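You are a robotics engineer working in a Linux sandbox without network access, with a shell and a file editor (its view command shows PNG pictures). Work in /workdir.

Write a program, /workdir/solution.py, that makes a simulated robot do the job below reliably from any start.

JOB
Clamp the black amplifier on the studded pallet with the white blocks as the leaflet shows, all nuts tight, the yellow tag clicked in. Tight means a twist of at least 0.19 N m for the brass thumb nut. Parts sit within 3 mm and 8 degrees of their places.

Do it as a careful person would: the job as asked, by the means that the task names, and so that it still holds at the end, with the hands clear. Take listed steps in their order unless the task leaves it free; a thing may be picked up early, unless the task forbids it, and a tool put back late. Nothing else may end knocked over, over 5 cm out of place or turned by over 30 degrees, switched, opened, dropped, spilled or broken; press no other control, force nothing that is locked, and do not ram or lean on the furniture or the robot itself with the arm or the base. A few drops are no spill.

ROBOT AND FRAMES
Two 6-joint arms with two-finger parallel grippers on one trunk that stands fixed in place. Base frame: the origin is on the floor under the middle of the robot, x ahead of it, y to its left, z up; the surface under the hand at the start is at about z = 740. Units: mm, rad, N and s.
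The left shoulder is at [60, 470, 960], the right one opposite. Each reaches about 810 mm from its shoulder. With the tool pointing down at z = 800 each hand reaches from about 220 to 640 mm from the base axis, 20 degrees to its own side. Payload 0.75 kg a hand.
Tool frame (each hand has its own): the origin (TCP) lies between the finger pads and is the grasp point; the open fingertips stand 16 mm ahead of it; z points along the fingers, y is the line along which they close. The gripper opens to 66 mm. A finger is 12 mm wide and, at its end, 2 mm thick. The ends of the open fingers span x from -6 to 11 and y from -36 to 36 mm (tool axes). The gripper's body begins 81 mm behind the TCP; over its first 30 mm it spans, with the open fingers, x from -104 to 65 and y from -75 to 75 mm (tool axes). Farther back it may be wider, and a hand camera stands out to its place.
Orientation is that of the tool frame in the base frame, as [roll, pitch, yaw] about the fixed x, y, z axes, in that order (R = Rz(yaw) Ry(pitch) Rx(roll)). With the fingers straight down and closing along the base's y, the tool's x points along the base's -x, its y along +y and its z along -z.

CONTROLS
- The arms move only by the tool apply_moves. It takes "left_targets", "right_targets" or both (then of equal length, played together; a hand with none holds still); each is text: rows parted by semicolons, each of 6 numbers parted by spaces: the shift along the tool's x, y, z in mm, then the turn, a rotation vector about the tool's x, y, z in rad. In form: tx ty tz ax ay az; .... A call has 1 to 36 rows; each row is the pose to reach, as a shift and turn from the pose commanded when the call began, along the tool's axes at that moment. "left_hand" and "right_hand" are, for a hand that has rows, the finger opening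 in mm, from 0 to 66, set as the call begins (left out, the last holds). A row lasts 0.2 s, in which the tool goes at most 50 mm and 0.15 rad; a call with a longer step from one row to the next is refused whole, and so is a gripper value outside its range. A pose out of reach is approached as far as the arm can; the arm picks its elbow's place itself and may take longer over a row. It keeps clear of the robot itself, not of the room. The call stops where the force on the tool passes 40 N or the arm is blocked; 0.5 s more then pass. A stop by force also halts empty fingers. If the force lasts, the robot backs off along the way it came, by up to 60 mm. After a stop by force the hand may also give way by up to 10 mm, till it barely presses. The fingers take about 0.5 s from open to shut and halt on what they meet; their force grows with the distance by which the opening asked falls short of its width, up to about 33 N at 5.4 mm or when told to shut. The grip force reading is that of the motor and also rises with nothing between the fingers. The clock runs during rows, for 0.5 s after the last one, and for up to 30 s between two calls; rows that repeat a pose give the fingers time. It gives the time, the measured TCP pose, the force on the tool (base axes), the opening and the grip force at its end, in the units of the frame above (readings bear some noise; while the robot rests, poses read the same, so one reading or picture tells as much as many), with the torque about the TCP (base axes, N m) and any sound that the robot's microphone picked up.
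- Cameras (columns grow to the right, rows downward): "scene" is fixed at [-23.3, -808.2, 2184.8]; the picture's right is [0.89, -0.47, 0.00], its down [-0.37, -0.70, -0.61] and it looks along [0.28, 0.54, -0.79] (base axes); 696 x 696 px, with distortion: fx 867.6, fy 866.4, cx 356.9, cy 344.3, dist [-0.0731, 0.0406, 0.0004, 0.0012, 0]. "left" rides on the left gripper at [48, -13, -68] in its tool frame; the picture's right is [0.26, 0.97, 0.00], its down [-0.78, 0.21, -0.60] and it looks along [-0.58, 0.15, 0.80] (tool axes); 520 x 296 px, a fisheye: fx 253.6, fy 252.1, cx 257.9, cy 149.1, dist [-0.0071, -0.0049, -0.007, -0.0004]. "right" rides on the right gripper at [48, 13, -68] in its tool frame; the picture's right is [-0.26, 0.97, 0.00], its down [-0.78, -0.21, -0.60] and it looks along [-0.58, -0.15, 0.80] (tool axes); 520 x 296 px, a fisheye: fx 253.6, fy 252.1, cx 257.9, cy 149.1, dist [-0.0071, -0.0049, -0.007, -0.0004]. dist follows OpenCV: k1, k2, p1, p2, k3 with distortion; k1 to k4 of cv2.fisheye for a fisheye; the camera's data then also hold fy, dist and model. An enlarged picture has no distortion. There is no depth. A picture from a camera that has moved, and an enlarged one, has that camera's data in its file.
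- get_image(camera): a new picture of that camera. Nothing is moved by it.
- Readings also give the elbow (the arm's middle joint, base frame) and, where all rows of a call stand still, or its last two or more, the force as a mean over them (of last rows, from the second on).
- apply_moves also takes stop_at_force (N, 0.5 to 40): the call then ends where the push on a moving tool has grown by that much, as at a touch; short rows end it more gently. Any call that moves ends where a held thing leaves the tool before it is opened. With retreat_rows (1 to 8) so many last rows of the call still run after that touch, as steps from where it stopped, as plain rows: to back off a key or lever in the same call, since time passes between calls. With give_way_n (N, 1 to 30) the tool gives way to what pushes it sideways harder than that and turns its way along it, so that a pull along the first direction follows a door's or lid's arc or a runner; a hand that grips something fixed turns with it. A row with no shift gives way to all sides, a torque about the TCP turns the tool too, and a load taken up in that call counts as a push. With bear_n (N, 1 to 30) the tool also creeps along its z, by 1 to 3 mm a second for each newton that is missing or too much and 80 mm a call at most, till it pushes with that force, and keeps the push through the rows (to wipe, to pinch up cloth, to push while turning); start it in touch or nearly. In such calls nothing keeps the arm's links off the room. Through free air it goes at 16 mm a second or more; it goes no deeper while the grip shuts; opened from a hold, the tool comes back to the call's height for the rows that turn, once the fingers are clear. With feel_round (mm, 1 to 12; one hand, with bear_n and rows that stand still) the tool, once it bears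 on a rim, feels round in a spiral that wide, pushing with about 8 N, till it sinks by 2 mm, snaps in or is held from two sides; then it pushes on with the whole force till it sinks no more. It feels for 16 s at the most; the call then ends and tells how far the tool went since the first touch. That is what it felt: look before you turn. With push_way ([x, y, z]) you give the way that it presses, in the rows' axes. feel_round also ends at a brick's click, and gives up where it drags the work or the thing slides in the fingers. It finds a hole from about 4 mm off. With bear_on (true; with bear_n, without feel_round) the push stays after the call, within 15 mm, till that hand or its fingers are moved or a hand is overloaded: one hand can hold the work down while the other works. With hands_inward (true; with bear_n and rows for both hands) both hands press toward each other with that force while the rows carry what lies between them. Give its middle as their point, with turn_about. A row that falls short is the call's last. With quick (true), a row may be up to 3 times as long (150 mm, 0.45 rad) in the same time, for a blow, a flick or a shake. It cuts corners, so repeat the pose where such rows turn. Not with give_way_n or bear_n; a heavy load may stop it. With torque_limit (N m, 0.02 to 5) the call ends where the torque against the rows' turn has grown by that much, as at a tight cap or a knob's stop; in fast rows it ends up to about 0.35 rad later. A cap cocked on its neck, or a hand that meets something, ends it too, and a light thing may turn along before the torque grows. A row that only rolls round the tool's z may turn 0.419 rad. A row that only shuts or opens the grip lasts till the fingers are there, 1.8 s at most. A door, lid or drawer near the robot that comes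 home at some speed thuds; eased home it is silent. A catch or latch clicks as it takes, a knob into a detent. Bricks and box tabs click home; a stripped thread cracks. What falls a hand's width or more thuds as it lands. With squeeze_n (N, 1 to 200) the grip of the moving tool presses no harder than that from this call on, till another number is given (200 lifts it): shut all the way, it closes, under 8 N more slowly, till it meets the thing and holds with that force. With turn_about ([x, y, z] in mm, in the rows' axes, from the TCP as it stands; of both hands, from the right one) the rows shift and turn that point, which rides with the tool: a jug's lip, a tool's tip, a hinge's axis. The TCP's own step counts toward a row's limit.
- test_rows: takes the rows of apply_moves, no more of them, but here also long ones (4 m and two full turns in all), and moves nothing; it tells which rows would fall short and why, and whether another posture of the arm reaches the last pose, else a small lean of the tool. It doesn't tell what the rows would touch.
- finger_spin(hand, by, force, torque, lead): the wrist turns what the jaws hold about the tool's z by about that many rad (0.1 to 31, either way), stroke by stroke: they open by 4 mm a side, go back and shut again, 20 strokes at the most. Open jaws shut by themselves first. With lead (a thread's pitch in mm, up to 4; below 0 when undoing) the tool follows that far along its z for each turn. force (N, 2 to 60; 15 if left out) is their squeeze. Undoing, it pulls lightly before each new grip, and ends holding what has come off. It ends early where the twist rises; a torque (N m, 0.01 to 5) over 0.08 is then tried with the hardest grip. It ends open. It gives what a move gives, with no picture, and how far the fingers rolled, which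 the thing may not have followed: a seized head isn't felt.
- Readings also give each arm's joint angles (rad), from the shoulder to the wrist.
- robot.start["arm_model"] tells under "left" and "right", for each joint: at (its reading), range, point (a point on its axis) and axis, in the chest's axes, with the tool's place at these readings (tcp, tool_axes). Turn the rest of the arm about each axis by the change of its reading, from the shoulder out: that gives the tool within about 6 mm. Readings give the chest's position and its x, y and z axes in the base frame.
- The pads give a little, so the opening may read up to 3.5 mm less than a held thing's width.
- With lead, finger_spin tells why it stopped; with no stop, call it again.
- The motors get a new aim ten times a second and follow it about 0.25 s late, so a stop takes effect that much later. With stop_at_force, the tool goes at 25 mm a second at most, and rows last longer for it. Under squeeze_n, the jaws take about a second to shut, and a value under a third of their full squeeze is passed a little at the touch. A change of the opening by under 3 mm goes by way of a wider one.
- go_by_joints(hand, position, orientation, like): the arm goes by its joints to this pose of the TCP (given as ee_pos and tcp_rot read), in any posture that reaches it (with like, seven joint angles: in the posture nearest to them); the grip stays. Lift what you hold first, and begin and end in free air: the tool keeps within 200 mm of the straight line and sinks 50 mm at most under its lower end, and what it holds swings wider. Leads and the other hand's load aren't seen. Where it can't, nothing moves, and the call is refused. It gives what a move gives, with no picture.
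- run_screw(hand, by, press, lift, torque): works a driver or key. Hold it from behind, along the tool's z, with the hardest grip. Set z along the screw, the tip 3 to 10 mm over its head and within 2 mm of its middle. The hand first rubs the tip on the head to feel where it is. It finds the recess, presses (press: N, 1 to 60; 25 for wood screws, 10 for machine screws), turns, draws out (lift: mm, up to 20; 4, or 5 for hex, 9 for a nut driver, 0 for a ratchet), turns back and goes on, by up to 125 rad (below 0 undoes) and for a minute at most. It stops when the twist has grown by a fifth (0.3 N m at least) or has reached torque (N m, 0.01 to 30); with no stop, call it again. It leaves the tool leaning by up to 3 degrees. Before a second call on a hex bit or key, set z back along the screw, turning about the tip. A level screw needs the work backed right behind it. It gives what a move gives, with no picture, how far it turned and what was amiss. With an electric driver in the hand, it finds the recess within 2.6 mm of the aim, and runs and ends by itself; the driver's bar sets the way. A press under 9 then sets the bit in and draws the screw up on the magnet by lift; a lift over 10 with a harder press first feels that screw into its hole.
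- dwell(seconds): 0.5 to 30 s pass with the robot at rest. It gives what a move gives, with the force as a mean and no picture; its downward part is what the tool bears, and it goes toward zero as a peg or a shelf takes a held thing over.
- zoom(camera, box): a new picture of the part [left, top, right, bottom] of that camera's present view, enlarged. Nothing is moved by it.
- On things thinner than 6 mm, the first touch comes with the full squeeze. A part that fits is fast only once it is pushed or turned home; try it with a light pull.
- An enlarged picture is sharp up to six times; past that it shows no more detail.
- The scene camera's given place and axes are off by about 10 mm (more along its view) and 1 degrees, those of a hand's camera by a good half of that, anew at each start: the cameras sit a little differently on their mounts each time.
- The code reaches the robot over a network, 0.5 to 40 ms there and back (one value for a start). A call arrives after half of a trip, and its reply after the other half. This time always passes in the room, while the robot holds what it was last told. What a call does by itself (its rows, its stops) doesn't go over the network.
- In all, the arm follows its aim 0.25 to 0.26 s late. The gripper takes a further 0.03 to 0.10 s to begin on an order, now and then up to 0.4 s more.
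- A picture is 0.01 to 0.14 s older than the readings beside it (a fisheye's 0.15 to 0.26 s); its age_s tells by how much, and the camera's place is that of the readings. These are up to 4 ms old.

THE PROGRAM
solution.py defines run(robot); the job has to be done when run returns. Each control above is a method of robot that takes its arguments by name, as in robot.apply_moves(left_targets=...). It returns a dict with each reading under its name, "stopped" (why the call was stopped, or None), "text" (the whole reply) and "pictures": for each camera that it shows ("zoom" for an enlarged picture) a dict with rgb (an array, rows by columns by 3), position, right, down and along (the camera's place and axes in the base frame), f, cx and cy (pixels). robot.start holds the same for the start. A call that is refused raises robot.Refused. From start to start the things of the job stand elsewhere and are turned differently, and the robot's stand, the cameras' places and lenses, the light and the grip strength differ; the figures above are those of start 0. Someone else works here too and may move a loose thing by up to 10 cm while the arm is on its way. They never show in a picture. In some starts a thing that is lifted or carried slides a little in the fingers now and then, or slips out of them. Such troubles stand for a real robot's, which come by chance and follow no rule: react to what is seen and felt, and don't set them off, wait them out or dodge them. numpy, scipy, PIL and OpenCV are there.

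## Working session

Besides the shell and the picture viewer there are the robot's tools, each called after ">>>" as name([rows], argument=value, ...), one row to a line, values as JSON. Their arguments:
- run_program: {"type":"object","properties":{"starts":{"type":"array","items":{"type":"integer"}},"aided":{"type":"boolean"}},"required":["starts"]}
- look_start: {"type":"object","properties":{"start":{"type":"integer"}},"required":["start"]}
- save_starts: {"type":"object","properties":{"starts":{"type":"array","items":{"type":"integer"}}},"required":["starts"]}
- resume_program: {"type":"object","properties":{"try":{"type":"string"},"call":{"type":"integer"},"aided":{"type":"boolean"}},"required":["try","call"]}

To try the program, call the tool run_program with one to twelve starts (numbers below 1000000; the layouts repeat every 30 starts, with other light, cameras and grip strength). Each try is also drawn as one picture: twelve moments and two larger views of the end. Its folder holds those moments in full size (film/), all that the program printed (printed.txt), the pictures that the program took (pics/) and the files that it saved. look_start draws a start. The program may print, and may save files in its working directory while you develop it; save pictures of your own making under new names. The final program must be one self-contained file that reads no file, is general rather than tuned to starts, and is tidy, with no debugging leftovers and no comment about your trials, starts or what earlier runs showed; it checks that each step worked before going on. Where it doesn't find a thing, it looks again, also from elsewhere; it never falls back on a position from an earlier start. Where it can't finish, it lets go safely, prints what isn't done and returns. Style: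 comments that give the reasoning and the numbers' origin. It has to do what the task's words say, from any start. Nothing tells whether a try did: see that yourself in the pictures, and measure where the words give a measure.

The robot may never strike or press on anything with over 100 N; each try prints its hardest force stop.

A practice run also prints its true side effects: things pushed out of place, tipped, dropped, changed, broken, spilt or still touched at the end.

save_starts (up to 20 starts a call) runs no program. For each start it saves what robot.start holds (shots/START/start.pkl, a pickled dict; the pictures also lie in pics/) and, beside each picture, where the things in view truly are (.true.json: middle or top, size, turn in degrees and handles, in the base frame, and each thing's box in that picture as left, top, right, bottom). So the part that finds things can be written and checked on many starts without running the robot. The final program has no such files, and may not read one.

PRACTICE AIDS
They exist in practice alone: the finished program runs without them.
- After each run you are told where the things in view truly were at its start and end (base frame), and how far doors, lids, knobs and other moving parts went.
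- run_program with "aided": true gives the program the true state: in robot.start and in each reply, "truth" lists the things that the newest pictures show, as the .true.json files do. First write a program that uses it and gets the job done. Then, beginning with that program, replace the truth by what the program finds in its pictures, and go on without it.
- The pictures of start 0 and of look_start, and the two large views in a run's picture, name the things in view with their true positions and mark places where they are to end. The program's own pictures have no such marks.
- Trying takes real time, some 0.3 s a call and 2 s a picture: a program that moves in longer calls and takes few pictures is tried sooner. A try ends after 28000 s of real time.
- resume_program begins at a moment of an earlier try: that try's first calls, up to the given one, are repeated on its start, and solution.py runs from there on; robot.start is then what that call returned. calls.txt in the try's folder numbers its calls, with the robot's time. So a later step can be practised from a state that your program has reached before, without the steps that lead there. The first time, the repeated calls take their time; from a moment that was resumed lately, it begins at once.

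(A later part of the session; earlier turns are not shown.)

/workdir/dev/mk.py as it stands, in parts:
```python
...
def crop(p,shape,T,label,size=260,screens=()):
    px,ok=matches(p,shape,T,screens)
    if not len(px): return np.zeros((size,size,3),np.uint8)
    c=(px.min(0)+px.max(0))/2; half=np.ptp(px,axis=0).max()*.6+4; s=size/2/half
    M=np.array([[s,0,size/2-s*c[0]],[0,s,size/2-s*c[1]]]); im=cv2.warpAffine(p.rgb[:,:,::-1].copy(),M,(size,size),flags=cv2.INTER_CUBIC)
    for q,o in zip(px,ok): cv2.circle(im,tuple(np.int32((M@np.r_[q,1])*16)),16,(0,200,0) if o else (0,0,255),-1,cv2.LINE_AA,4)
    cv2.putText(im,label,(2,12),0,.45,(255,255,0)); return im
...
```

```bash
cd /workdir; sed -n 1790,2140p solution.py
```

```text
        """The arm and the pose, if there are any, that show a point just ahead of the open fingers."""
        # The camera stands 48 mm beside and 68 mm behind the TCP; the point is 26 degrees off the tool's z.
        stand = pose(((distance + 68) * np.tan(26 * DEG) - 48, 0, -distance))
        views = [(arm, pointing(point, arm.heading(point), lean, roll) @ stand)
                 for arm, lean in itertools.product(self.arms, (-0.25, 0, 0.3, 0.6))]
        return sorted(((arm, T) for arm, T in views
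                       if arm.reaches(T) and self.room.arm_gap(arm, T, hand_balls(OPEN)) > 6),
                      key=lambda view: view[0].strain(view[1]))[:1]

    def search_views(self):
        """Where a thing was last seen, the table from afar, whatever was glimpsed, then all of it closely."""
        room = self.room
        for roll in (0, 2.4) * (room.lost_at is not None):
            yield from self.view_of((*room.lost_at[:2], room.table), 170, roll)
        for arm, view in itertools.product(self.arms, LOOKOUTS):
            yield arm, lookout(arm, *view)
        for roll in (0, 1.6, -1.6):
            for place in room.unexplained()[:4]:
                yield from self.view_of(place, 120, roll)
        for roll in (1.4, -1.4):
            yield from self.view_of(room.pallet[:3, 3], 170, roll)
        for y, x in itertools.product(np.linspace(room.right + 90, room.left - 90, 5), (room.front + 100, 580)):
            yield from self.view_of((x, y, room.table), 190, 0)

    def search(self):
        """Look about till nothing is missing."""
        room = self.room
        room.glimpses = []
        for arm, T in self.search_views():
            if not room.pallet_lost and not room.missing():
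                break
            self.travel(arm, T, OPEN)
            self.scan(arm)
        room.lost_at = None

    # -- Taking and putting down ----------------------------------------------

    def close_on(self, arm, T, width, slant=0, is_narrow=False):
        """is_narrow: the part is held near the pads' edge, so the hand may be 2 mm off at most."""
        arm.go(backed(T, 1), step=6)
        arm.settle(T, tries=3)
        if is_narrow and norm(arm.miss(T)[:2]) > 2:
            arm.settle(T, 1.5, 3)
        arm.grip(0)
        if not width - 3.5 < arm.opening < width + slant + 1.5:     # the pads give by up to 3.5 mm
            raise Trouble(f"the {arm.name} fingers closed to {arm.opening} mm instead of {width}")

    def pick(self, move):
        """Take the part; gives False if it lies so differently that the plan must be made anew."""
        arm, part, planned = move.arm, move.part, move.part.T
        self.travel(arm, arm.nearest(backed(planned @ move.grasp, 55)), move.openings[0])
        for last in (False, True):
            T = self.see_parts(arm, arm.look()).get(part)
            if T is None:
                self.room.lose(part)
                raise Trouble(f"a {part.kind.name} isn't where it was")
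            gap = self.room.arm_gap(arm, part.T @ move.grasp, hand_balls(move.openings[0]))
            if apart(planned, T) > 12 or not arm.reaches(T @ move.grasp) or gap < min(move.need, 1) - 0.5:
                return False
            if not last:
                arm.go(arm.nearest(backed(T @ move.grasp, 24)), step=10, rest=3)
                arm.settle(arm.nearest(backed(T @ move.grasp, 24)), 1.5, 2)
        self.close_on(arm, T @ move.grasp, move.width, move.slant)
        self.room.drop(part)
        if move.slant and arm.opening < move.width + 0.3 * move.slant:     # the jaws have turned it square
            T = T @ flat(0, 0, 0, wrap(4 * np.arctan2(move.grasp[1, 1], move.grasp[0, 1])) / 4)
        arm.load, arm.hold, arm.taken_at = part, inv(arm.tool()) @ T, arm.tool()
        arm.go(arm.nearest(lifted(arm.tool(), max(25, part.kind.entry + 6))), step=8)
        arm.sounds.clear()
        return True

    def tug(self, tug):
        """Draw a part along. Pressed with 5 N, it sticks to the fingertips rather than to the table."""
        arm, part, planned = tug.arm, tug.part, tug.part.T
        self.travel(arm, arm.nearest(backed(tug.start, 55)), max(tug.opening, 30))
        T = self.see_parts(arm, arm.look()).get(part)
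        off = None if T is None else apply(T, part.kind.middle) - apply(planned, part.kind.middle)
        if off is not None and norm(off) < 8:
            start = shifted(tug.start, off)
            arm.grip(tug.opening)
            arm.go(backed(start, 8), step=8)
            arm.settle(backed(start, 8), 1.2, 2)
            arm.go(start, step=2)
            if tug.opening:
                arm.settle(start, 1.2, 2)
                arm.grip(0)
            arm.press(0 if tug.opening else 5, shifted(tug.end, off))
            arm.grip(tug.opening)
            arm.go(lifted(arm.tool(), 25), step=5)

    def let_go(self, arm, opening):
        """Open and draw back along the fingers; the load stays where it is."""
        part = arm.load
        arm.relax()
        arm.grip(opening)
        if part:
            part.T, arm.load = self.room.laid(part.kind, arm.tool() @ arm.hold), None
            self.room.add(part)
        arm.go(backed(arm.tool(), 20), step=8, rest=0)
        arm.go(arm.nearest(backed(arm.tool(), 30)), step=15, rest=4)

    def hover(self, arm, target, height):
        T = arm.nearest(lifted(target @ inv(arm.hold), height))
        if not arm.reaches(T):
            raise Trouble(f"the {arm.load.kind.name} lies too badly in the fingers")
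        self.travel(arm, T)

    def put_down(self, arm, target, opening):
        self.hover(arm, target, 25)
        picture = arm.look()
        self.see_load(arm, picture)
        self.see_parts(arm, picture)
        for shift in (0 * UP, *(mm * turn[:3, 0] for mm in (6, 12) for turn in TURNS[::3]), 4 * UP, 8 * UP):
            goal = shifted(target, shift) @ inv(arm.hold)
            load = as_balls(apply(lifted(goal, 3) @ arm.hold, arm.load.kind.points))
            if (arm.reaches(goal) and self.room.gap(load) > 0
                    and self.room.arm_gap(arm, lifted(goal, 2), hand_balls(opening)) > 0):
                break
        else:
            raise Trouble(f"there is no room to put the {arm.load.kind.name} down")
        arm.go(lifted(goal, 4), step=6)
        arm.settle(lifted(goal, 4), 1.2, 2)
        arm.go(lifted(goal, -2), step=2, rest=2)            # a little too low, so that it surely stands
        arm.load.stops.append(apply(target, arm.load.kind.middle))
        self.let_go(arm, opening)
        self.see_parts(arm, arm.look())

    def set_aside(self, arm):
        """Put the load down as it lies in the fingers, upright if that can be done."""
        room, part = self.room, arm.load
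        spots = room.free_spots(part)
        spots = spots[np.argsort(norm(spots - arm.tool()[:3, 3], axis=1))[:40]]
        targets = (np.array(lying_at(part.kind, part.kind.stances, spots))[:, None] @ part.kind.spins).reshape(-1, 4, 4)
        on_pallet = np.array([room.ground(T[:3, 3]) > room.table for T in targets])
        cost = (arm.strain(targets @ inv(arm.hold)) + 0.003 * norm(targets[:, :3, 3] - arm.tool()[:3, 3], axis=1)
                + 2 * REGRASP * (targets[:, 2, 2] < 0.99) + 0.5 * on_pallet)
        for target in targets[np.argsort(cost)[:min(400, np.isfinite(cost).sum())]]:
            opening = room.roomy_opening(arm, target @ inv(arm.hold), round(arm.opening) + 2, part, target, 0)
            if opening:
                return self.put_down(arm, target, opening)
        self.put_back(arm)

    def put_back(self, arm):
        """The last resort: let go of the load where it was taken, and look for it anew."""
        part = arm.load
        self.travel(arm, arm.nearest(lifted(arm.taken_at, 25)))
        arm.go(lifted(arm.taken_at, 1), step=4)
        self.let_go(arm, min(arm.opening + 12, OPEN))
        self.room.lose(part)

    # -- Fitting --------------------------------------------------------------

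    def lower(self, arm, goal, kind):
        """Bring the load down onto its seat; tells whether it got there. The soft arm stays above
        its aim when the load meets something; then it presses, and at last it feels round."""
        def height():
            return -arm.miss(goal)[2]

        def feel():
            arm.play([arm.aim] * 3, bear_n=8, feel_round=3, push_way=(-arm.tool()[2, :3]).tolist())

        # The tag's chamfer need only be in the ring's: it is pushed home after it is let go.
        inside = kind.entry - (1.4 if kind is TAG else 2.5)
        arm.go(lifted(goal, kind.entry + 3), step=4)
        arm.settle(lifted(goal, kind.entry + 3), 0.6)
        arm.go(lifted(goal, kind.entry - 7), step=2, rest=2)
        if height() > inside:
            arm.press(6)
        if height() > inside:
            feel()
        if height() > inside or kind is TAG:
            return height() < inside
        if height() > 1:
            arm.go(lifted(goal, -3), step=4, rest=2)
        if height() > 4 and kind is BLOCK:
            self.clear_flange(arm, goal)
        if height() > 4:
            feel()
        if height() > 2:
            arm.press(6)
        return height() < 3.5 and norm(arm.miss(goal)[:2]) < 10         # farther off, it is beside its stud

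    def clear_flange(self, arm, goal):
        """The amplifier has 1 mm of play to either side, and a block passes its flange by
        only 0.5 mm. Turned by 12.5 degrees each way on its stud, the block's lip pushes
        the amplifier back to the middle; then the block is rocked down past the flange."""
        stud = goal @ arm.hold @ flat(0, BLOCK_HOLE, 0)
        path = [(0, 14), (6, 14), (10, 14), (12.5, 14), (0, 14), (-6, 14), (-10, 14), (-12.5, 14),
                (-3, 13), (-3, 7), (0, 6), (2.5, 6), (0, -3)]
        arm.go(*(stud @ flat(0, 0, height, turn * DEG) @ inv(stud) @ goal for turn, height in path), step=4, rest=2)

    def fit(self, arm, target, opening):
        """Put the load on its place; load and pallet are measured in one picture."""
        room, part, kind = self.room, arm.load, arm.load.kind
        place = inv(room.pallet) @ target
        self.hover(arm, target, kind.entry + 13)
        for _ in range(4):
            picture = arm.look()
            if not self.see_load(arm, picture):
                break
            goal = self.see_pallet(picture) @ place @ inv(arm.hold)
            if not arm.reaches(goal) or room.arm_gap(arm, lifted(goal, 1.5), hand_balls(opening)) < -1.5:
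                break
            above = arm.nearest(lifted(goal, kind.entry + 13))
            if norm(arm.miss(above)[:2]) < 8 and norm(arm.miss(above)[3:]) < 0.08:
                if self.lower(arm, goal, kind) or kind is TAG and self.snapped():
                    self.let_go(arm, opening)
                    part.place = place
                    if kind is TAG and not self.snapped():
                        self.push_in(arm, apply(goal @ arm.hold, TAG_TOP * UP), opening)
                    return self.check_fitted(arm, part)
                arm.go(lifted(arm.tool(), kind.entry + 13 + arm.miss(goal)[2]), step=5)
                arm.set_aim()
            arm.go(above, step=8, rest=4)
        raise Trouble(f"the {kind.name} doesn't go into its place")

    def check_fitted(self, arm, part):
        """Look whether the part sits as it should, from other sides too if need be."""
        room = self.room
        for other, T in [(arm, None)] + [view for roll in (1.4, -1.4, 0)
                                         for view in self.view_of(part.middle(), 75, roll)]:
            if T is not None:
                self.travel(other, T, OPEN)
            picture = other.look()
            seat = self.see_pallet(picture) @ part.place
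            fit = fit_in_room(picture, part.kind.shape, seat, spread((1, 1, 1.5), (1.5, 1.5, 3)), room.things(part))
            if fit.good and sits(part.kind, seat, fit.T):
                return
        room.lose(part)
        raise Trouble(f"a {part.kind.name} doesn't sit right")

    # -- Making fast ------------------------------------------------------------

    def snapped(self):
        """A catch snaps as it takes and pops as it lets go, so the latest sound tells."""
        return self.arms[0].sounds[-1:] in (["snap"], ["click"])

    def push_in(self, arm, top, opening):
        """Press the tag down with the shut fingers, harder and harder; it snaps at 5 to 7 N.
        Pressed while it is held, or off its middle, it might jam and take the pallet along."""
        T = on_tips(pose(top, arm.tool()[:3, :3]))
        arm.set_aim()
        arm.grip(0)
        for force in (7, 11, 16, 22):
            if not self.snapped():
                arm.go(lifted(T, 7), step=8)
                arm.settle(lifted(T, 7))
                arm.go(T, step=2)
                arm.press(force)
        self.let_go(arm, 0)
        arm.grip(opening)

    def check_tag(self, tag):
        """A tag that lies in its ring and hasn't snapped is taken out and fitted anew."""
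        tag.done = self.snapped()
        if not tag.done:
            tag.place = None
            raise Trouble("the tag hasn't clicked in")

    def grip_nut(self, arm, nut, roll, height, ahead=0):
        """Take hold of a nut on its stud, with the TCP so high over its underside and so far behind its axis."""
        arm.set_aim()
        arm.roll(roll, rest=3)
        for _ in range(3):
            picture = arm.look()
            seat = self.see_pallet(picture) @ nut.place
            if arm.radius(seat[:3, 3]) > NUT_REACH:
                break
            fit = fit_in_room(picture, NUT.shape, seat, spread((0.7, 0.7, 0.7), 0.3), self.room.things(nut))
            T = over_nut(arm, fit.T if fit.good else seat, roll, height) @ pose((-ahead, 0, 0))
            if norm(arm.miss(T)[:2]) < 8:
                return self.close_on(arm, T, NUT_WIDTH - 1, 1, is_narrow=True)
            above = arm.nearest(lifted(T, NUT_CLEAR - height))          # or a finger would land on the nut
            arm.go(lifted(arm.tool(), arm.miss(above)[2]), above, step=8, rest=4)
        raise Trouble("the hand doesn't get over a nut")

    def run_down(self, arm, nut):
        """One long stroke of the wrist on a nut that still turns freely."""
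        self.grip_nut(arm, nut, -STROKE, NUT_GRIP)
        # Fingers that slip round a seated nut work their way off it, so the stroke ends by torque.
        speed = 0.4 if nut.place[2, 3] > BLOCK_TOP + 1.6 else 0.25
        stopped = arm.roll(STROKE, speed, torque_limit=0.08)["stopped"]
        sunk = (arm.q[5] + STROKE) / (2 * np.pi)            # the thread's pitch is 1 mm
        nut.place = lifted(nut.place, -min(sunk, nut.place[2, 3] - BLOCK_TOP))
        nut.seated = bool(stopped) or nut.place[2, 3] < BLOCK_TOP + 0.1         # wrench() will tell if it isn't
        arm.relax()
        arm.grip(NUT_OPENING)
        if stopped:     # the fingers may have slid off the nut, and would then hit it as they turn back
            arm.go(arm.nearest(lifted(arm.tool(), NUT_CLEAR - NUT_GRIP)), step=8, rest=3)

    def wrench(self, arm, nut):
        """One short stroke on a seated nut, in steps of 4 degrees (0.04 N m); gives the greatest twist.

        The fingertips may slip at 0.22 N m, so the nut is taken deep in the jaws, where they
        hold twice that. They then have room only while they close along the amplifier's side.
        """
        along = wrap(2 * (arm.heading(nut.T[:3, 3]) - yaw_of(self.room.pallet)) + np.pi) / 2
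        self.grip_nut(arm, nut, along - 0.4, NUT_GRIP - 14.5, 2)
        twist = 0
        for _ in range(12):
            arm.roll(arm.aim[5] + 0.07, rest=0)
            twist = max(twist, arm.twist)
            if twist >= FIRM:
                break
        arm.relax()
        arm.grip(NUT_OPENING)
        arm.go(lifted(arm.tool(), 20), step=8, rest=3)
        return twist

    def tighten(self, nut):
        arm = min(self.arms, key=lambda arm: arm.radius(nut.middle()))
        self.travel(arm, over_nut(arm, nut.T, -STROKE, NUT_GRIP + 25), NUT_OPENING)
        twists = []
        for _ in range(16):                                 # 7 turns take 9 strokes
            if not nut.seated:
                self.run_down(arm, nut)
                continue
            twists.append(self.wrench(arm, nut))
            nut.seated = twists[-1] > FRICTION + 0.1
            nut.done = twists[-1] >= FIRM or sum(twist > TIGHT for twist in twists) > 1
            if nut.done:
                return arm.go(arm.nearest(lifted(arm.tool(), 25)), step=15)
        raise Trouble("a nut doesn't get tight")

    # -- The pallet -----------------------------------------------------------

    def pull(self, arm, goal, lead):
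        """Draw the pallet along till the hand is at the goal. The soft arm trails under the friction,
        so its aim leads it, and by up to 15 mm (some 4 N) more each time that it falls short."""
        way = lead / norm(lead)
        for _ in range(4):
            arm.go(arm.nearest(shifted(goal, lead)), step=5, rest=3)
            miss = arm.miss(goal)[:3] * (1, 1, 0)
            if miss @ way < 5:
                break
            lead = lead + miss * min(1, 15 / norm(miss))

    def drag(self, shift, yaw):
        """Slide the pallet by a shift: by the amplifier once that is clamped, else by the
        free stud that turns it most nearly to the given yaw."""
        room = self.room

        def pulled(handle, by):
            """Its friction acts as if at three quarters of its radius (measured), which sets how much it turns."""
            point = handle.T[:3, 3]
            lever = (point - room.pallet[:3, 3]) * (1, 1, 0)
            turn = rot_z(np.cross(lever, by)[2] / ((0.75 * PALLET.extent) ** 2 + lever @ lever))
            return pose(point + by - turn @ point, turn) @ room.pallet

        studs = [Part(STUD, room.pallet @ flat(*place[:2, 3], 0)) for place in room.free_places(NUT)]
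        studs.sort(key=lambda stud: abs(wrap(yaw_of(pulled(stud, shift)) - yaw))
```

```bash
cd /workdir; ls runs/048_start282/pics/*.png | xargs -n1 basename | sort -n | tr '\n' ' '; echo; awk '{print $4}' runs/048_start282/calls.txt | sort | uniq -c; grep -n finger_spin runs/048_start282/calls.txt | head -40 | tr '\n' ';'
```

```text
000_left.png 000_right.png 000_scene.png 008_left.png 011_left.png 013_left.png 016_left.png 020_right.png 022_right.png 025_right.png 027_right.png 033_left.png 035_zoom.png 036_left.png 039_left.png 041_left.png 045_left.png 048_left.png 051_left.png 055_left.png 058_left.png 060_left.png 065_right.png 068_zoom.png 069_right.png 071_right.png 074_right.png 078_right.png 081_right.png 083_right.png 087_right.png 089_right.png 092_right.png 096_left.png 097_zoom.png 099_left.png 100_zoom.png 101_zoom.png 104_left.png 106_left.png 107_zoom.png 108_zoom.png 112_right.png 113_zoom.png 114_zoom.png 117_right.png 118_zoom.png 119_zoom.png 121_right.png 124_right.png 125_zoom.png 129_left.png 131_left.png 138_left.png 151_left.png 155_left.png 158_left.png 165_left.png 173_left.png 178_right.png 180_right.png 187_right.png 194_right.png 198_left.png 201_left.png 209_left.png 221_left.png 224_left.png 226_left.png 232_left.png 245_left.png 248_right.png 251_right.png 259_right.png 271_right.png 274_right.png 276_right.png 284_right.png 292_right.png 298_left.png 301_left.png 309_left.png 322_left.png 327_right.png 331_right.png 340_right.png 350_right.png 354_left.png 357_left.png 365_left.png 378_left.png 384_right.png 388_right.png 396_right.png 406_right.png 409_left.png 411_left.png 419_left.png 431_left.png 435_right.png 438_right.png 447_right.png 459_right.png 472_right.png 477_left.png 486_left.png 493_left.png 501_left.png 508_left.png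 516_left.png 523_left.png 531_left.png 541_left.png 555_right.png 557_right.png 560_right.png 566_right.png 583_right.png 588_left.png 590_left.png 592_left.png 595_right.png 596_zoom.png 600_left.png 601_zoom.png 604_left.png 605_zoom.png 607_left.png 610_left.png 611_zoom.png 613_left.png 616_right.png 618_right.png 620_right.png 622_right.png 625_left.png 626_zoom.png 629_right.png 630_zoom.png 633_left.png 634_zoom.png 637_left.png 639_left.png 640_zoom.png 642_left.png 643_zoom.png 645_left.png 647_left.png 648_zoom.png 651_left.png 652_zoom.png 654_left.png 655_zoom.png 657_left.png 658_zoom.png 660_left.png 663_left.png 664_zoom.png 667_left.png 668_zoom.png 672_right.png 674_right.png 676_right.png 678_right.png 680_right.png 681_zoom.png 684_left.png 685_zoom.png 687_left.png 689_left.png 690_zoom.png 692_left.png 695_right.png 697_right.png 705_right.png 718_right.png 722_left.png 724_left.png 726_left.png 730_right.png 731_zoom.png 732_zoom.png 736_left.png 739_left.png 740_zoom.png 742_left.png 744_left.png 745_zoom.png 747_left.png 750_right.png 751_zoom.png 756_left.png 757_zoom.png 760_left.png 761_zoom.png 763_left.png 765_left.png 766_zoom.png 768_left.png 771_right.png 772_zoom.png 775_left.png 777_left.png 783_left.png 785_left.png 795_left.png 798_left.png 806_left.png 816_left.png 823_left.png 832_left.png 841_left.png 848_left.png 855_left.png 864_left.png 878_right.png 881_right.png 890_right.png 902_right.png 907_left.png 915_left.png 924_left.png 931_left.png 941_left.png 949_left.png 959_left.png 969_left.png 979_left.png 991_left.png 994_left.png 1001_left.png 1010_left.png 1013_left.png 1021_left.png 1028_left.png 1036_left.png 1043_left.png 1051_left.png 1058_left.png 1065_left.png 1074_left.png 1087_left.png 1090_left.png 1097_left.png 1117_left.png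 
    797 apply_moves
    203 get_image
     11 go_by_joints
     39 zoom
```

```bash
cd /workdir; python3 -c "
from PIL import Image, ImageDraw
names='555_right 557_right 560_right 566_right 583_right 588_left 590_left 592_left 595_right 600_left 695_right 697_right 705_right 718_right 722_left 724_left 726_left 775_left 783_left 795_left'.split()
W=Image.new('RGB',(4*416,5*237))
for i,n in enumerate(names):
    im=Image.open(f'runs/048_start282/pics/{n}.png').convert('RGB').resize((416,237),Image.LANCZOS)
    ImageDraw.Draw(im).text((5,5),n,fill=(255,0,255))
    W.paste(im,((i%4)*416,(i//4)*237))
W.save('/tmp/v282.png')
"
```

```text
(no output)
```

View /tmp/v282.png

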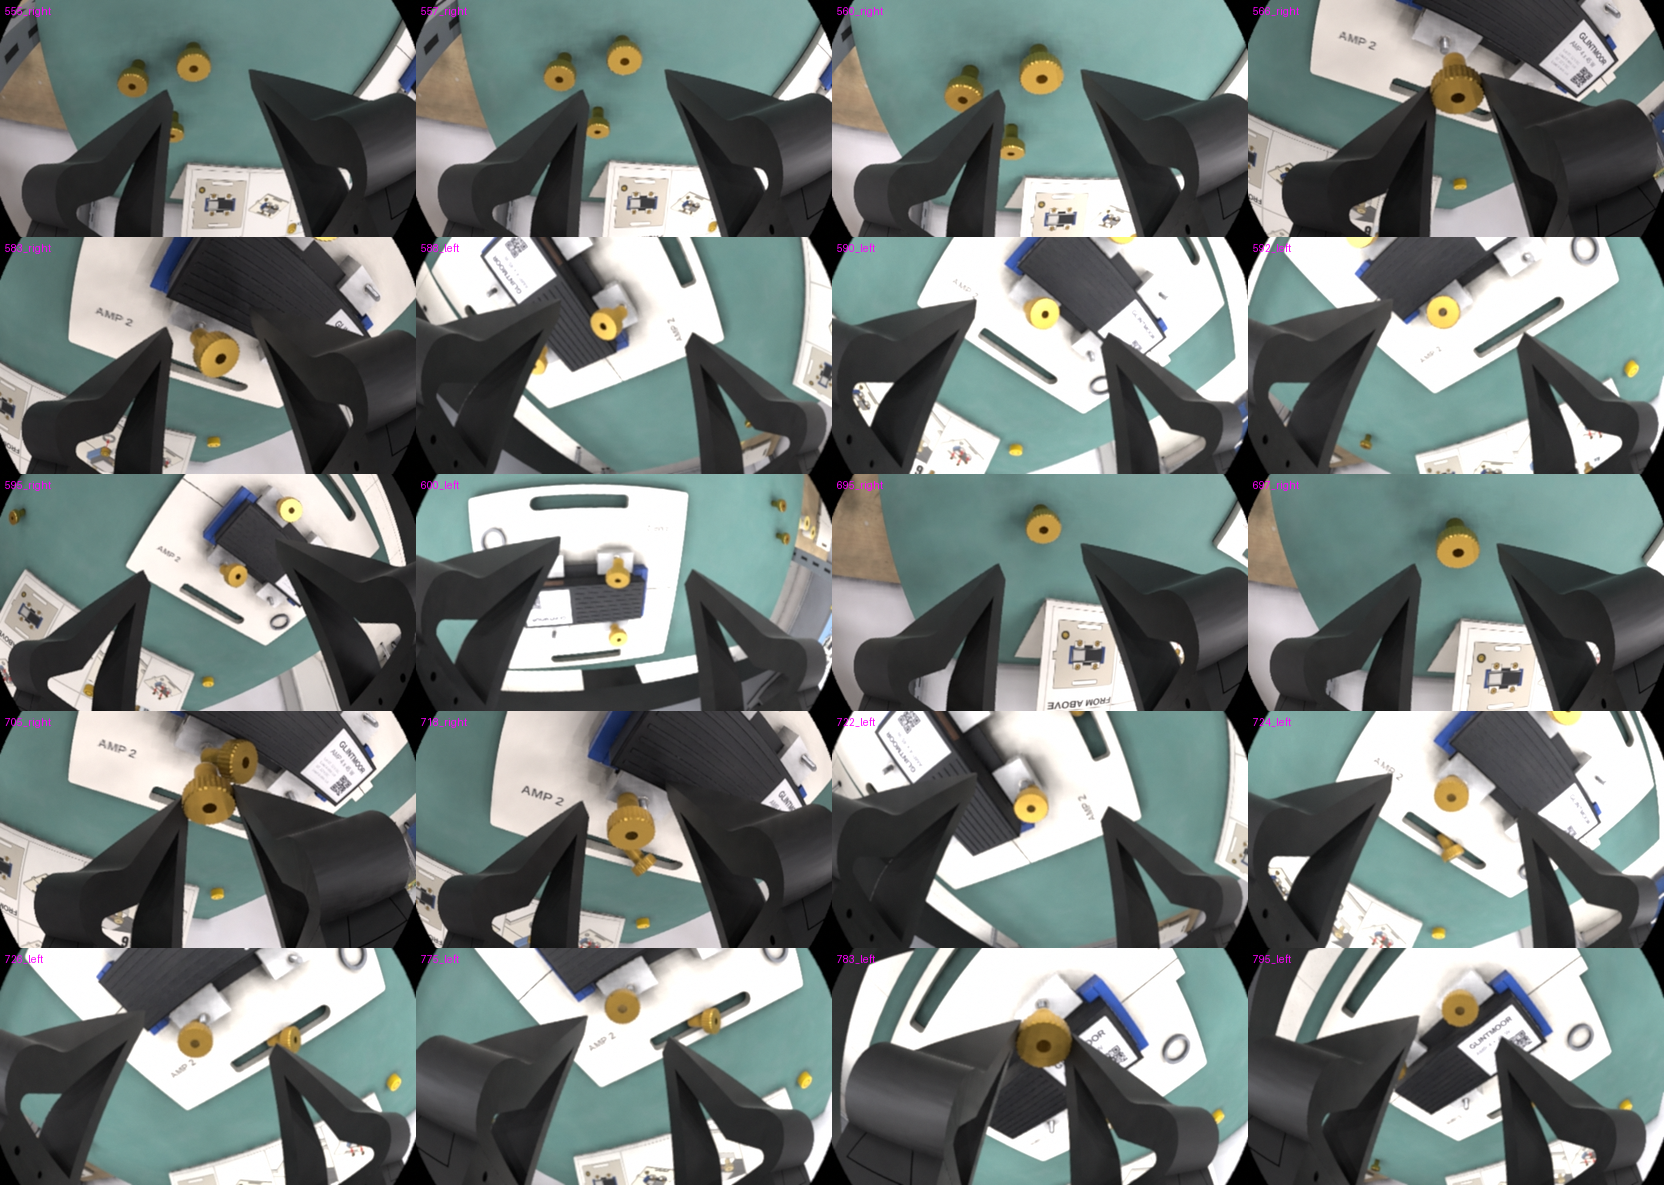

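```bash
cd /workdir; python3 -c "
from PIL import Image, ImageDraw
names='566_right 583_right 705_right 718_right 890_right 902_right'.split()
W=Image.new('RGB',(3*520,2*520))
for i,n in enumerate(names):
    im=Image.open(f'runs/048_start282/pics/{n}.png').convert('RGB').crop((170,10,350,190)).resize((520,520),Image.LANCZOS)
    ImageDraw.Draw(im).text((5,5),n,fill=(255,0,255))
    W.paste(im,((i//2)*520,(i%2)*520))
W.save('/tmp/v282b.png')
"; sed -n 518,545p runs/048_start282/calls.txt | tr '\n' ';'; echo; cat runs/048_start282/pics/566_right.json; echo; cat runs/048_start282/pics/583_right.json; cat dev/resume.py | head -60
```

```text
518 1011.7 s apply_moves;519 1013.8 s apply_moves;520 1015.0 s apply_moves;521 1031.7 s apply_moves;522 1033.2 s apply_moves;523 1050.0 s apply_moves;524 1051.1 s apply_moves;525 1052.0 s apply_moves;526 1054.4 s apply_moves;527 1055.5 s apply_moves;528 1057.3 s apply_moves;529 1057.3 s get_image;530 1058.2 s go_by_joints;531 1063.5 s apply_moves;532 1069.7 s apply_moves;533 1069.7 s get_image;534 1077.2 s apply_moves;535 1077.2 s get_image;536 1082.2 s apply_moves;537 1082.2 s get_image;538 1087.1 s apply_moves;539 1092.5 s apply_moves;540 1092.5 s get_image;541 1092.6 s zoom;542 1099.2 s apply_moves;543 1107.0 s apply_moves;544 1108.3 s apply_moves;545 1108.3 s get_image;
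{"position": [355.9, 22.0, 887.7], "right": [-0.5343, 0.8399, 0.0952], "down": [0.5564, 0.2646, 0.7876], "along": [0.6364, 0.4738, -0.6088], "f": 253.6, "cx": 257.9, "cy": 149.1, "fy": 252.1, "dist": [-0.0071, -0.0049, -0.007, -0.0004], "model": "fisheye", "age_s": 0.19}
{"position": [336.6, 13.2, 871.5], "right": [-0.5332, 0.8445, 0.0509], "down": [0.5711, 0.3149, 0.7582], "along": [0.6243, 0.4333, -0.6501], "f": 253.6, "cx": 257.9, "cy": 149.1, "fy": 252.1, "dist": [-0.0071, -0.0049, -0.007, -0.0004], "model": "fisheye", "age_s": 0.191}def restore(job, s):
    room=job.room
    for a,e,g in zip(job.arms,s['errors'],s['green']): a.errors,a.green=np.array(e),np.array(g)
    room.table=s['table']; room.set_table(*s['edges']); room.set_leaflet(np.eye(4)); room.leaflet=(room.leaflet[0],np.array(s['leaflet']))
    room.parts=[]
    for p in s['parts']:
        part=Part([k for k in STEPS if k.name.endswith(p[0])][0],np.array(p[1]),None if p[2] is None else np.array(p[2]))
        if part.kind in (NUT,TAG): part.done=part.seated=p[3]
        room.parts.append(part)
    room.set_pallet(np.array(s['pallet'])); job.home=np.array(s['home'])
```

View /tmp/v282b.png

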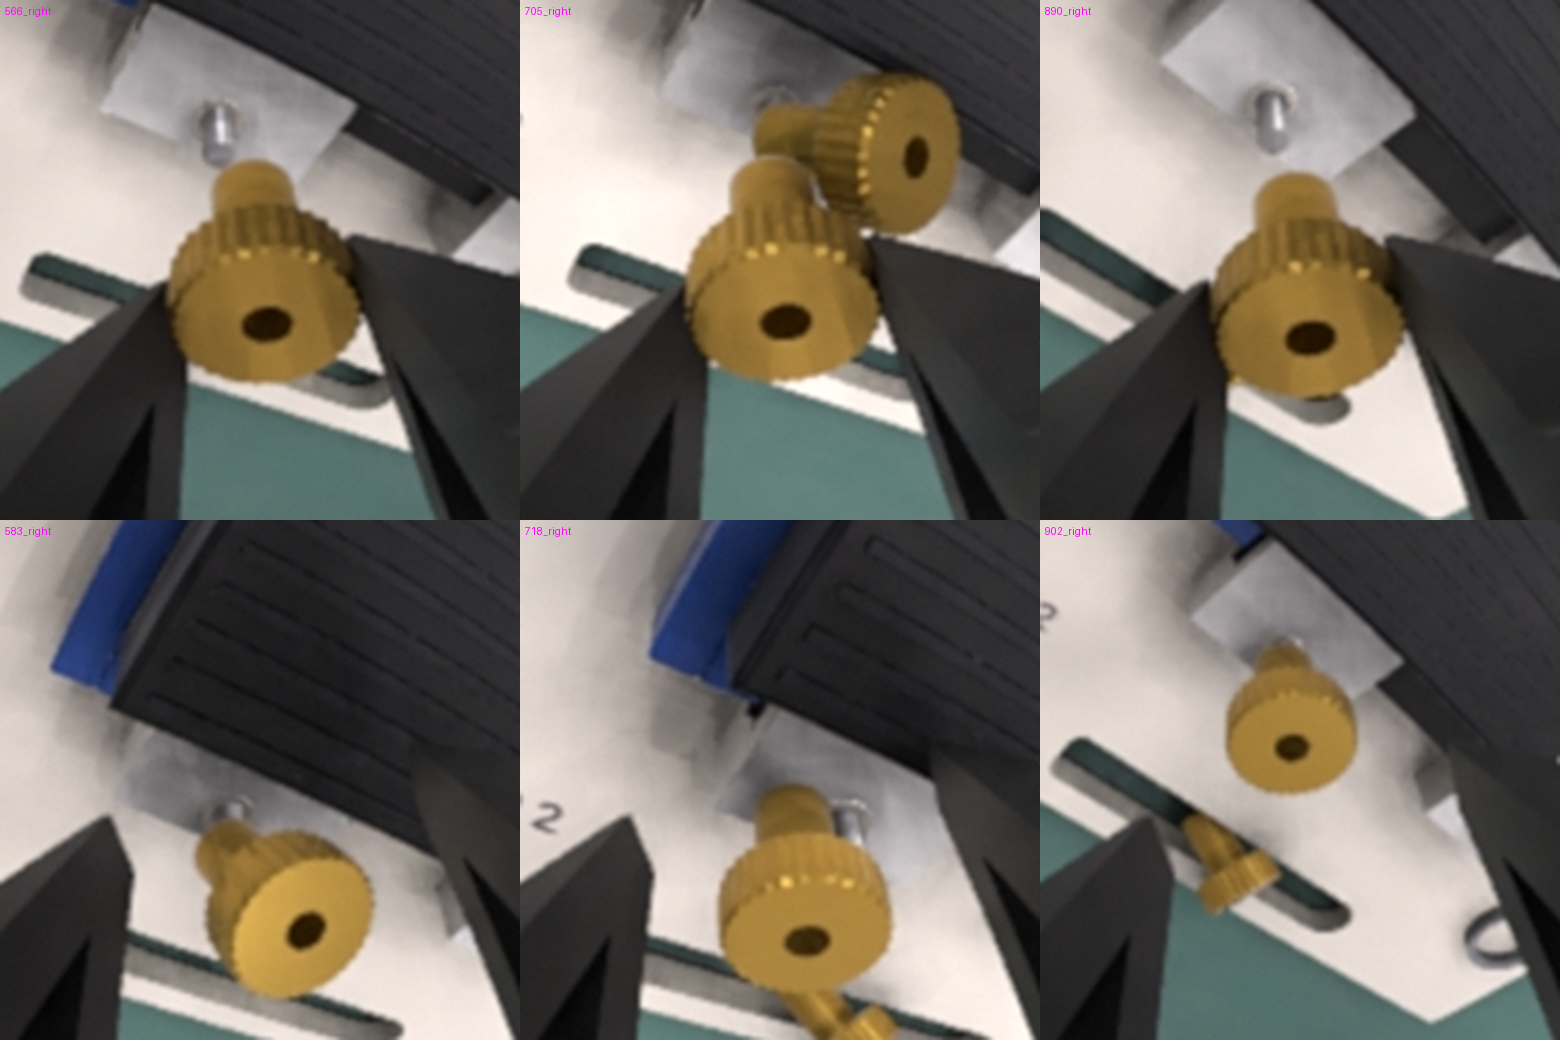

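```bash
cd /workdir; sed -n 1685,1790p solution.py; sed -n 2140,2374p solution.py
```

```text
    return lookout(arm, 180, 20, height=50)


def over_nut(arm, T, roll, height):
    return pointing(T[:3, 3] + height * UP, arm.heading(T[:3, 3]), 0, roll)


def apart(A, B):
    """How far two poses of a part are apart, in mm at 30 mm from its middle."""
    step = step_of(inv(A) @ B)
    return norm(step[:3]) + 30 * norm(step[3:])


class Hands:
    def __init__(self, room):
        self.room, self.arms = room, room.arms

    def travel(self, arm, goal, opening=None):
        """Go there through free air; only one hand is over the table at a time."""
        for other in self.arms:
            if other is not arm:
                self.park(other)
        self.move(arm, goal, opening)

    def move(self, arm, goal, opening):
        arm.set_aim()
        arm.go(*route(self.room, arm, goal, opening or round(arm.opening)), opening=opening, rest=4)

    def park(self, arm):
        if norm(arm.miss(parking(arm))[:3]) > 30:
            self.move(arm, parking(arm), None if arm.load else OPEN)

    # -- Looking ------------------------------------------------------------

    def see_load(self, arm, picture):
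        """Measure how the load lies in the fingers: it can slide, and swing between the pads."""
        shape, pads, best = arm.load.kind.shape, pose((PAD, 0, FINGER_TIP - 4)), None
        for scale, swing in ((1, 0), (3, 0), (2, -15), (2, 15), (2, -30), (2, 30), (2, -45), (2, 45)):
            hold = pads @ pose(rotation=rot_y(swing * DEG)) @ inv(pads) @ arm.hold
            doubt = carried(inv(hold), spread((2 * scale, 1, 2 * scale), (1.5, 3 * scale, 2)))
            fit = fit_in_room(picture, shape, arm.tool() @ hold, doubt)
            is_held = shape.distance((inv(fit.T) @ arm.tool() @ pads)[:3, 3]) < 5
            if best is None or (fit.share > best.share + 0.06 and fit.merit > best.merit
                                and is_held and (fit.sure or swing == 0)):
                best = fit
            if best.share > 0.82:
                break
        if best.good:
            arm.hold = inv(arm.tool()) @ best.T
            picture.open[painted(picture, silhouette(picture, arm.load.kind.points, best.T), 3)] = 0
        return best.good

    def see_pallet(self, picture):
        """The pallet's pose as this very picture has it, so that the arm's errors cancel."""
        room, parts = self.room, self.room.things()[1:]
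        # A calibrated camera has the pallet's height right to 0.5 mm, and its tilt to 0.1 degrees.
        for doubt in (spread((2, 2, 0.8), (0.15, 0.15, 0.7)), spread((9, 9, 1), (0.2, 0.2, 3.5))):
            fit = fit_in_room(picture, PALLET, room.pallet, doubt, parts)
            # Where it juts out over the white floor, its edges needn't be seen.
            if fit.good or (fit.matched > 25 and
                            fit_in_room(picture, PALLET, fit.T, spread(0.1, 0.1), parts + [room.brink]).share > 0.7):
                room.set_pallet(fit.T)
                return fit.T
        room.pallet_lost = True
        raise Trouble("the pallet isn't where it was")

    def see_parts(self, arm, picture):
        """Bring the loose parts in view up to date; gives the poses of those near the hand."""
        room, seen = self.room, {}
        forget_missing(room, picture)
        for patch in strange_patches(room, picture):
            if patch.is_whole and norm(patch.place - picture.pose[:3, 3]) < 300:
                room.add(identify(room, picture, patch))
        for part in room.loose():
            if norm(part.middle() - arm.tool()[:3, 3]) < 110 + part.kind.radius:
                fit = refit(room, picture, part)
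                if fit.good:
                    seen[part] = room.laid(part.kind, fit.T, on_ground=False)
                    part.T = room.laid(part.kind, fit.T)
        return seen

    def scan(self, arm):
        """Look for parts from where the hand is; each strange patch is enlarged to tell what it is."""
        room, picture = self.room, arm.look()
        if room.pallet_lost:
            fit = find_pallet(picture)
            if fit is None:
                return
            room.set_pallet(picture.pose @ fit.T)
        forget_missing(room, picture)
        for patch in strange_patches(room, picture):
            room.glimpses.append(patch)
            middle, half = middle_of(patch.outline), max(44, 0.8 * np.ptp(patch.outline, axis=0).max())
            is_near = norm(patch.place - picture.pose[:3, 3]) < (720 if patch.place[1] * arm.side > -60 else 350)
            is_new = not any(cv2.pointPolygonTest(silhouette(picture, part.kind.points, part.T), middle, False) > 0
                             for part in room.loose())
            if patch.is_whole and is_near and is_new and room.missing():
                box = np.clip([middle - half, middle + half], 0, picture.size - 1)
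                close = arm.look(box.astype(int).ravel().tolist())
                for kind in STEPS:                          # one kind after the other: a label isn't a block
                    for other in strange_patches(room, close):
                        if other.kind is kind and other.is_whole:
                            room.add(identify(room, close, other))

    def view_of(self, point, distance, roll):
        """The arm and the pose, if there are any, that show a point just ahead of the open fingers."""
        studs.sort(key=lambda stud: abs(wrap(yaw_of(pulled(stud, shift)) - yaw))
                   + 0.001 * min(arm.radius(stud.T[:3, 3]) for arm in self.arms))
        is_clamped = sum(nut.done for nut in room.fitted(NUT)) >= 2
        for handle in (room.fitted(AMPLIFIER) if is_clamped else []) + studs:
            kind, place = handle.kind, inv(room.pallet) @ handle.T
            # The amplifier also lets the hand steer, by as much as see_pallet() can follow if it doesn't take.
            steer = np.clip(wrap(yaw - yaw_of(room.pallet)), -6 * DEG, 6 * DEG) * (kind is AMPLIFIER)
            turned = handle.T @ flat(0, 0, 0, steer)
            # The hand trails by at least this much with the laden pallet, and with the bare one (measured).
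            lead = (25 if kind is AMPLIFIER else 12) * shift / norm(shift)
            poses = np.array([handle.T, shifted(turned, shift), shifted(turned, shift + 1.3 * lead)])
            cost = strains(room, kind, poses)
            cost = cost[:, :2].sum(1) + np.minimum(cost[:, 2], 10)      # with no reach for the lead it gets less far
            for a, s, g in sorted(np.argwhere(np.isfinite(cost)), key=lambda index: cost[tuple(index)]):
                arm, grasp = self.arms[a], kind.spins[s] @ kind.grasps[g]
                opening = room.roomy_opening(arm, handle.T @ grasp, kind.widths[g], handle, handle.T, 2)
                if opening and room.arm_gap(arm, shifted(turned @ grasp, 1.3 * shift), GRIPPER) > 0:
                    self.travel(arm, arm.nearest(backed(handle.T @ grasp, 45)), opening)
                    T = self.see_pallet(arm.look()) @ place @ grasp
                    arm.go(arm.nearest(backed(T, 24)), step=10)
                    self.close_on(arm, T, kind.widths[g])
                    start, before = arm.tool(), room.pallet
                    self.pull(arm, shifted(turned @ inv(handle.T) @ start, shift), lead)
                    room.set_pallet(pulled(handle, -arm.miss(start)[:3]) @ flat(0, 0, 0, steer / 2))
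                    self.let_go(arm, opening)
                    moved = self.see_pallet(arm.look())[:2, 3] - before[:2, 3]
                    if norm(moved) < 3:
                        raise Trouble("the pallet doesn't move")
                    return
        raise Trouble("the pallet can't be got hold of")


# ---------------------------------------------------------------------------
# The job.
# ---------------------------------------------------------------------------

# A nut is turned by an upright hand, which is steady only while its elbow is a little
# bent. The pallet is drawn nearer for the work if need be.
STEADY_REACH = NUT_REACH - 14
AT_HOME = 30.0          # the pallet is slid back to within this much: 50 mm are allowed
MOST_STEPS = 150        # the job takes 20 to 35 steps if nothing goes wrong
MOST_TROUBLES = 8       # with no headway between them


class Job:
    def __init__(self, robot):
        sounds = []
        self.arms = [Arm(robot, "left", sounds), Arm(robot, "right", sounds)]
        self.room = Room(self.arms)
        self.hands = Hands(self.room)
        self.home = None                # where the pallet stood
        self.failed = []                # the moves that went wrong
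        self.stuck = []                 # where parts lay for which no move was found
        self.move = None                # the move in hand

    def prepare(self):
        """Find the pallet, calibrate on it, and map the furniture."""
        room, views = self.room, []
        for arm in self.arms:           # straight back first: the shelf may be beside a hand
            arm.set_aim()
            arm.go(shifted(arm.tool(), (min(0, 230 - arm.tool()[0, 3]), 0, 0)), parking(arm), opening=OPEN)
        for arm in self.arms:
            for view in LOOKOUTS:
                arm.go(lookout(arm, *view), rest=4)
                picture = arm.look()
                picture.green = arm.green = table_colour(picture) if arm.green is None else arm.green
                views.append((arm, arm.q, picture))
            arm.go(parking(arm))
        found = ((picture, find_pallet(picture)) for first in range(len(LOOKOUTS))
                 for _, _, picture in views[first::len(LOOKOUTS)])
        picture, fit = next(((picture, fit) for picture, fit in found if fit), (None, None))
        if fit is None:
            raise Trouble("the pallet isn't found")
        rough = picture.pose @ fit.T
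        calibration = Calibration(self.arms, flat(*rough[:2, 3], TABLE + PLATE, yaw_of(rough)))
        for arm in self.arms:
            arm.go(lookout(arm, *LOOKOUTS[0]))
            views_taken = calibration.tour(arm)
            arm.go(lookout(arm, *LOOKOUTS[0]), parking(arm))
            if views_taken < 6:
                raise Trouble(f"the {arm.name} camera doesn't make out the pallet")
        room.table = calibration.x[26] - PLATE
        room.set_pallet(flat(*calibration.x[24:]))
        for arm, q, picture in views:
            picture.pose = arm.tool(q) @ arm.eye()
        map_furniture(room, [picture for _, _, picture in views])
        self.home = room.pallet
        self.hands.search()
        return True

    def reach(self, pallet):
        """How far the worst stud is from the nearer shoulder."""
        return max(min(arm.radius(apply(pallet, (x, y, 0))) for arm in self.arms) for x, y in STUDS)

    def in_the_way(self, shift):
        """The loose parts that the pallet would come near; it sways by some 10 mm when it is pulled."""
        found = []
        for part in self.room.loose():
            points = apply(part.T, part.kind.points) * (1, 1, 0) + (self.room.table + 5) * UP
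            if min(PALLET.distance(apply(inv(shifted(self.room.pallet, s * shift)), points)).min()
                   for s in np.linspace(0.3, 1.1, 5)) < 12:
                found.append(part)
        return found

    def spots_aside(self, part, shift):
        """The nearest places where a part is out of the pallet's way."""
        path = [(PALLET, shifted(self.room.pallet, s * shift)) for s in (0.4, 0.8, 1.2)]
        spots = self.room.free_spots(part, path)
        return spots[np.argsort(norm(spots - part.middle(), axis=1))[:16]]

    def clearing_cost(self, part, shift):
        """What it takes to put a part out of the way, counted in mm of pulling. A part that
        has nowhere to go, or that couldn't be moved before, is worth a long way round."""
        failures = sum(norm(place - part.middle()) < 30 for place in self.stuck)
        return 40 + 200 * (failures + (len(self.spots_aside(part, shift)) == 0))

    def working_shift(self):
        """The pallet's least troublesome shift that brings all studs well within reach,
        but no nearer to the robot's body than a hand has room for."""
        options = []
        for y in range(-150, 151, 10):
            for x in range(0, -250, -5):
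                shift = np.array([x, y, 0.0])
                pallet = shifted(self.room.pallet, shift)
                if self.reach(pallet) < STEADY_REACH - 10:
                    clearing = sum(self.clearing_cost(part, shift) for part in self.in_the_way(shift))
                    cramping = 3 * max(0, 355 - pallet[0, 3])       # the near studs are then 115 mm from the body
                    options.append((norm(shift) + clearing + cramping, shift))
                    break
        return min(options, key=lambda option: option[0])[1]

    def slide_pallet(self, shift):
        """One step towards shifting the pallet: put a part out of its way, or pull it a bit."""
        for part in self.in_the_way(shift):
            return self.carry([part], lying_at(part.kind, part.kind.stances[:1], self.spots_aside(part, shift)), False)
        self.hands.drag(shift / np.ceil(norm(shift) / 50), yaw_of(self.home))

    def carry(self, parts, goals, are_places):
        """One move of one of the parts towards one of the goals."""
        def failures(arm, part, grasp):
            return sum(arm is move.arm and part is move.part and apart(grasp, move.grasp) < 10 for move in self.failed)

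        move = self.move = plan(self.room, parts, goals, failures)
        if move is None or failures(move.arm, move.part, move.grasp) > 1:
            tug = next(filter(None, (helpful_tug(self.room, part) for part in parts)), None)
            if tug:
                self.hands.tug(tug)
            for part in parts:
                self.stuck.append(part.middle())
                self.room.lose(part)
            raise Trouble(f"no grasp gets at a {parts[0].kind.name} where it lay")
        if self.hands.pick(move):
            if move.is_last and are_places:
                self.hands.fit(move.arm, move.target, move.openings[1])
            else:
                self.hands.put_down(move.arm, move.target, move.openings[1])

    def step(self):
        """Do the next thing that the leaflet asks for; gives False when nothing is left."""
        room, hands = self.room, self.hands
        slack = next((part for part in room.fitted() if not part.done), None)
        kind = slack.kind if slack else next((kind for kind in STEPS if room.free_places(kind)), None)
        holder = next((arm for arm in self.arms if arm.load), None)
        if holder:
            hands.set_aside(holder)
        elif room.pallet_lost or room.lost_at is not None:
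            hands.search()
            if room.pallet_lost:
                raise Trouble("the pallet isn't found")
        elif kind and not slack and not room.loose(kind):
            hands.search()
            if room.free_places(kind) and not room.loose(kind):
                raise Trouble(f"no {kind.name} is found")
        elif kind not in (TAG, None) and self.reach(room.pallet) > STEADY_REACH + 8 * bool(room.fitted()):
            self.slide_pallet(self.working_shift())
        elif slack:
            (hands.tighten if kind is NUT else hands.check_tag)(slack)
        elif kind:
            self.carry(room.loose(kind), [room.pallet @ place for place in room.free_places(kind)], True)
        elif norm(self.home[:2, 3] - room.pallet[:2, 3]) > AT_HOME:
            shift = self.home[:3, 3] - room.pallet[:3, 3]
            self.slide_pallet(shift * (1 - 12 / norm(shift)))
        else:
            return False
        return True

    def recover(self):
        """After a step has gone wrong: note what has slipped away, and free the empty hands."""
        if self.move:
            self.failed.append(self.move)
        for arm in self.arms * (self.home is not None):
            if arm.load and arm.grip(0) and arm.opening < arm.load.kind.widths.min() - 4:
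                arm.load, self.room.lost_at = None, arm.tool()[:3, 3]
            here, behind = (self.room.arm_gap(arm, backed(arm.tool(), back), hand_balls(round(arm.opening)))
                            for back in (0, 50))
            if arm.load is None and here < min(behind, 30):
                self.hands.let_go(arm, np.clip(arm.opening + 14, NUT_OPENING, OPEN))

    def attempt(self, action, *arguments):
        """Do something; gives None if it goes wrong, else whether there is more to do."""
        try:
            return bool(action(*arguments))
        # The last three may come of a degenerate patch or fit; a new look clears that up.
        except (Trouble, self.arms[0].robot.Refused, ValueError, ArithmeticError, cv2.error) as trouble:
            print("Trouble:", trouble)
            return None

    def left_to_do(self):
        room = self.room
        if self.home is None:
            return ["the whole job"]
        return ([f"fitting a {kind.name}" for kind in STEPS for _ in room.free_places(kind)]
                + [f"making a {part.kind.name} fast" for part in room.fitted() if not part.done]
                + ["sliding the pallet back"] * int(norm(self.home[:2, 3] - room.pallet[:2, 3]) > AT_HOME))

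    def run(self):
        troubles = collections.Counter()                    # by how much was left to do
        for _ in range(MOST_STEPS):
            self.move = None
            more = self.attempt(self.prepare if self.home is None else self.step)
            if more is None:
                troubles[tuple(self.left_to_do())] += 1
                self.attempt(self.recover)
            if more is False or MOST_TROUBLES in troubles.values():
                break
        for arm in self.arms * (self.home is not None):
            for unload in (self.hands.set_aside, self.hands.put_back):
                if arm.load:
                    self.attempt(unload, arm)
            self.attempt(self.hands.park, arm)
        print("Not done: " + ", ".join(self.left_to_do()) if self.left_to_do() else "Done.")


def run(robot):
    Job(robot).run()
```

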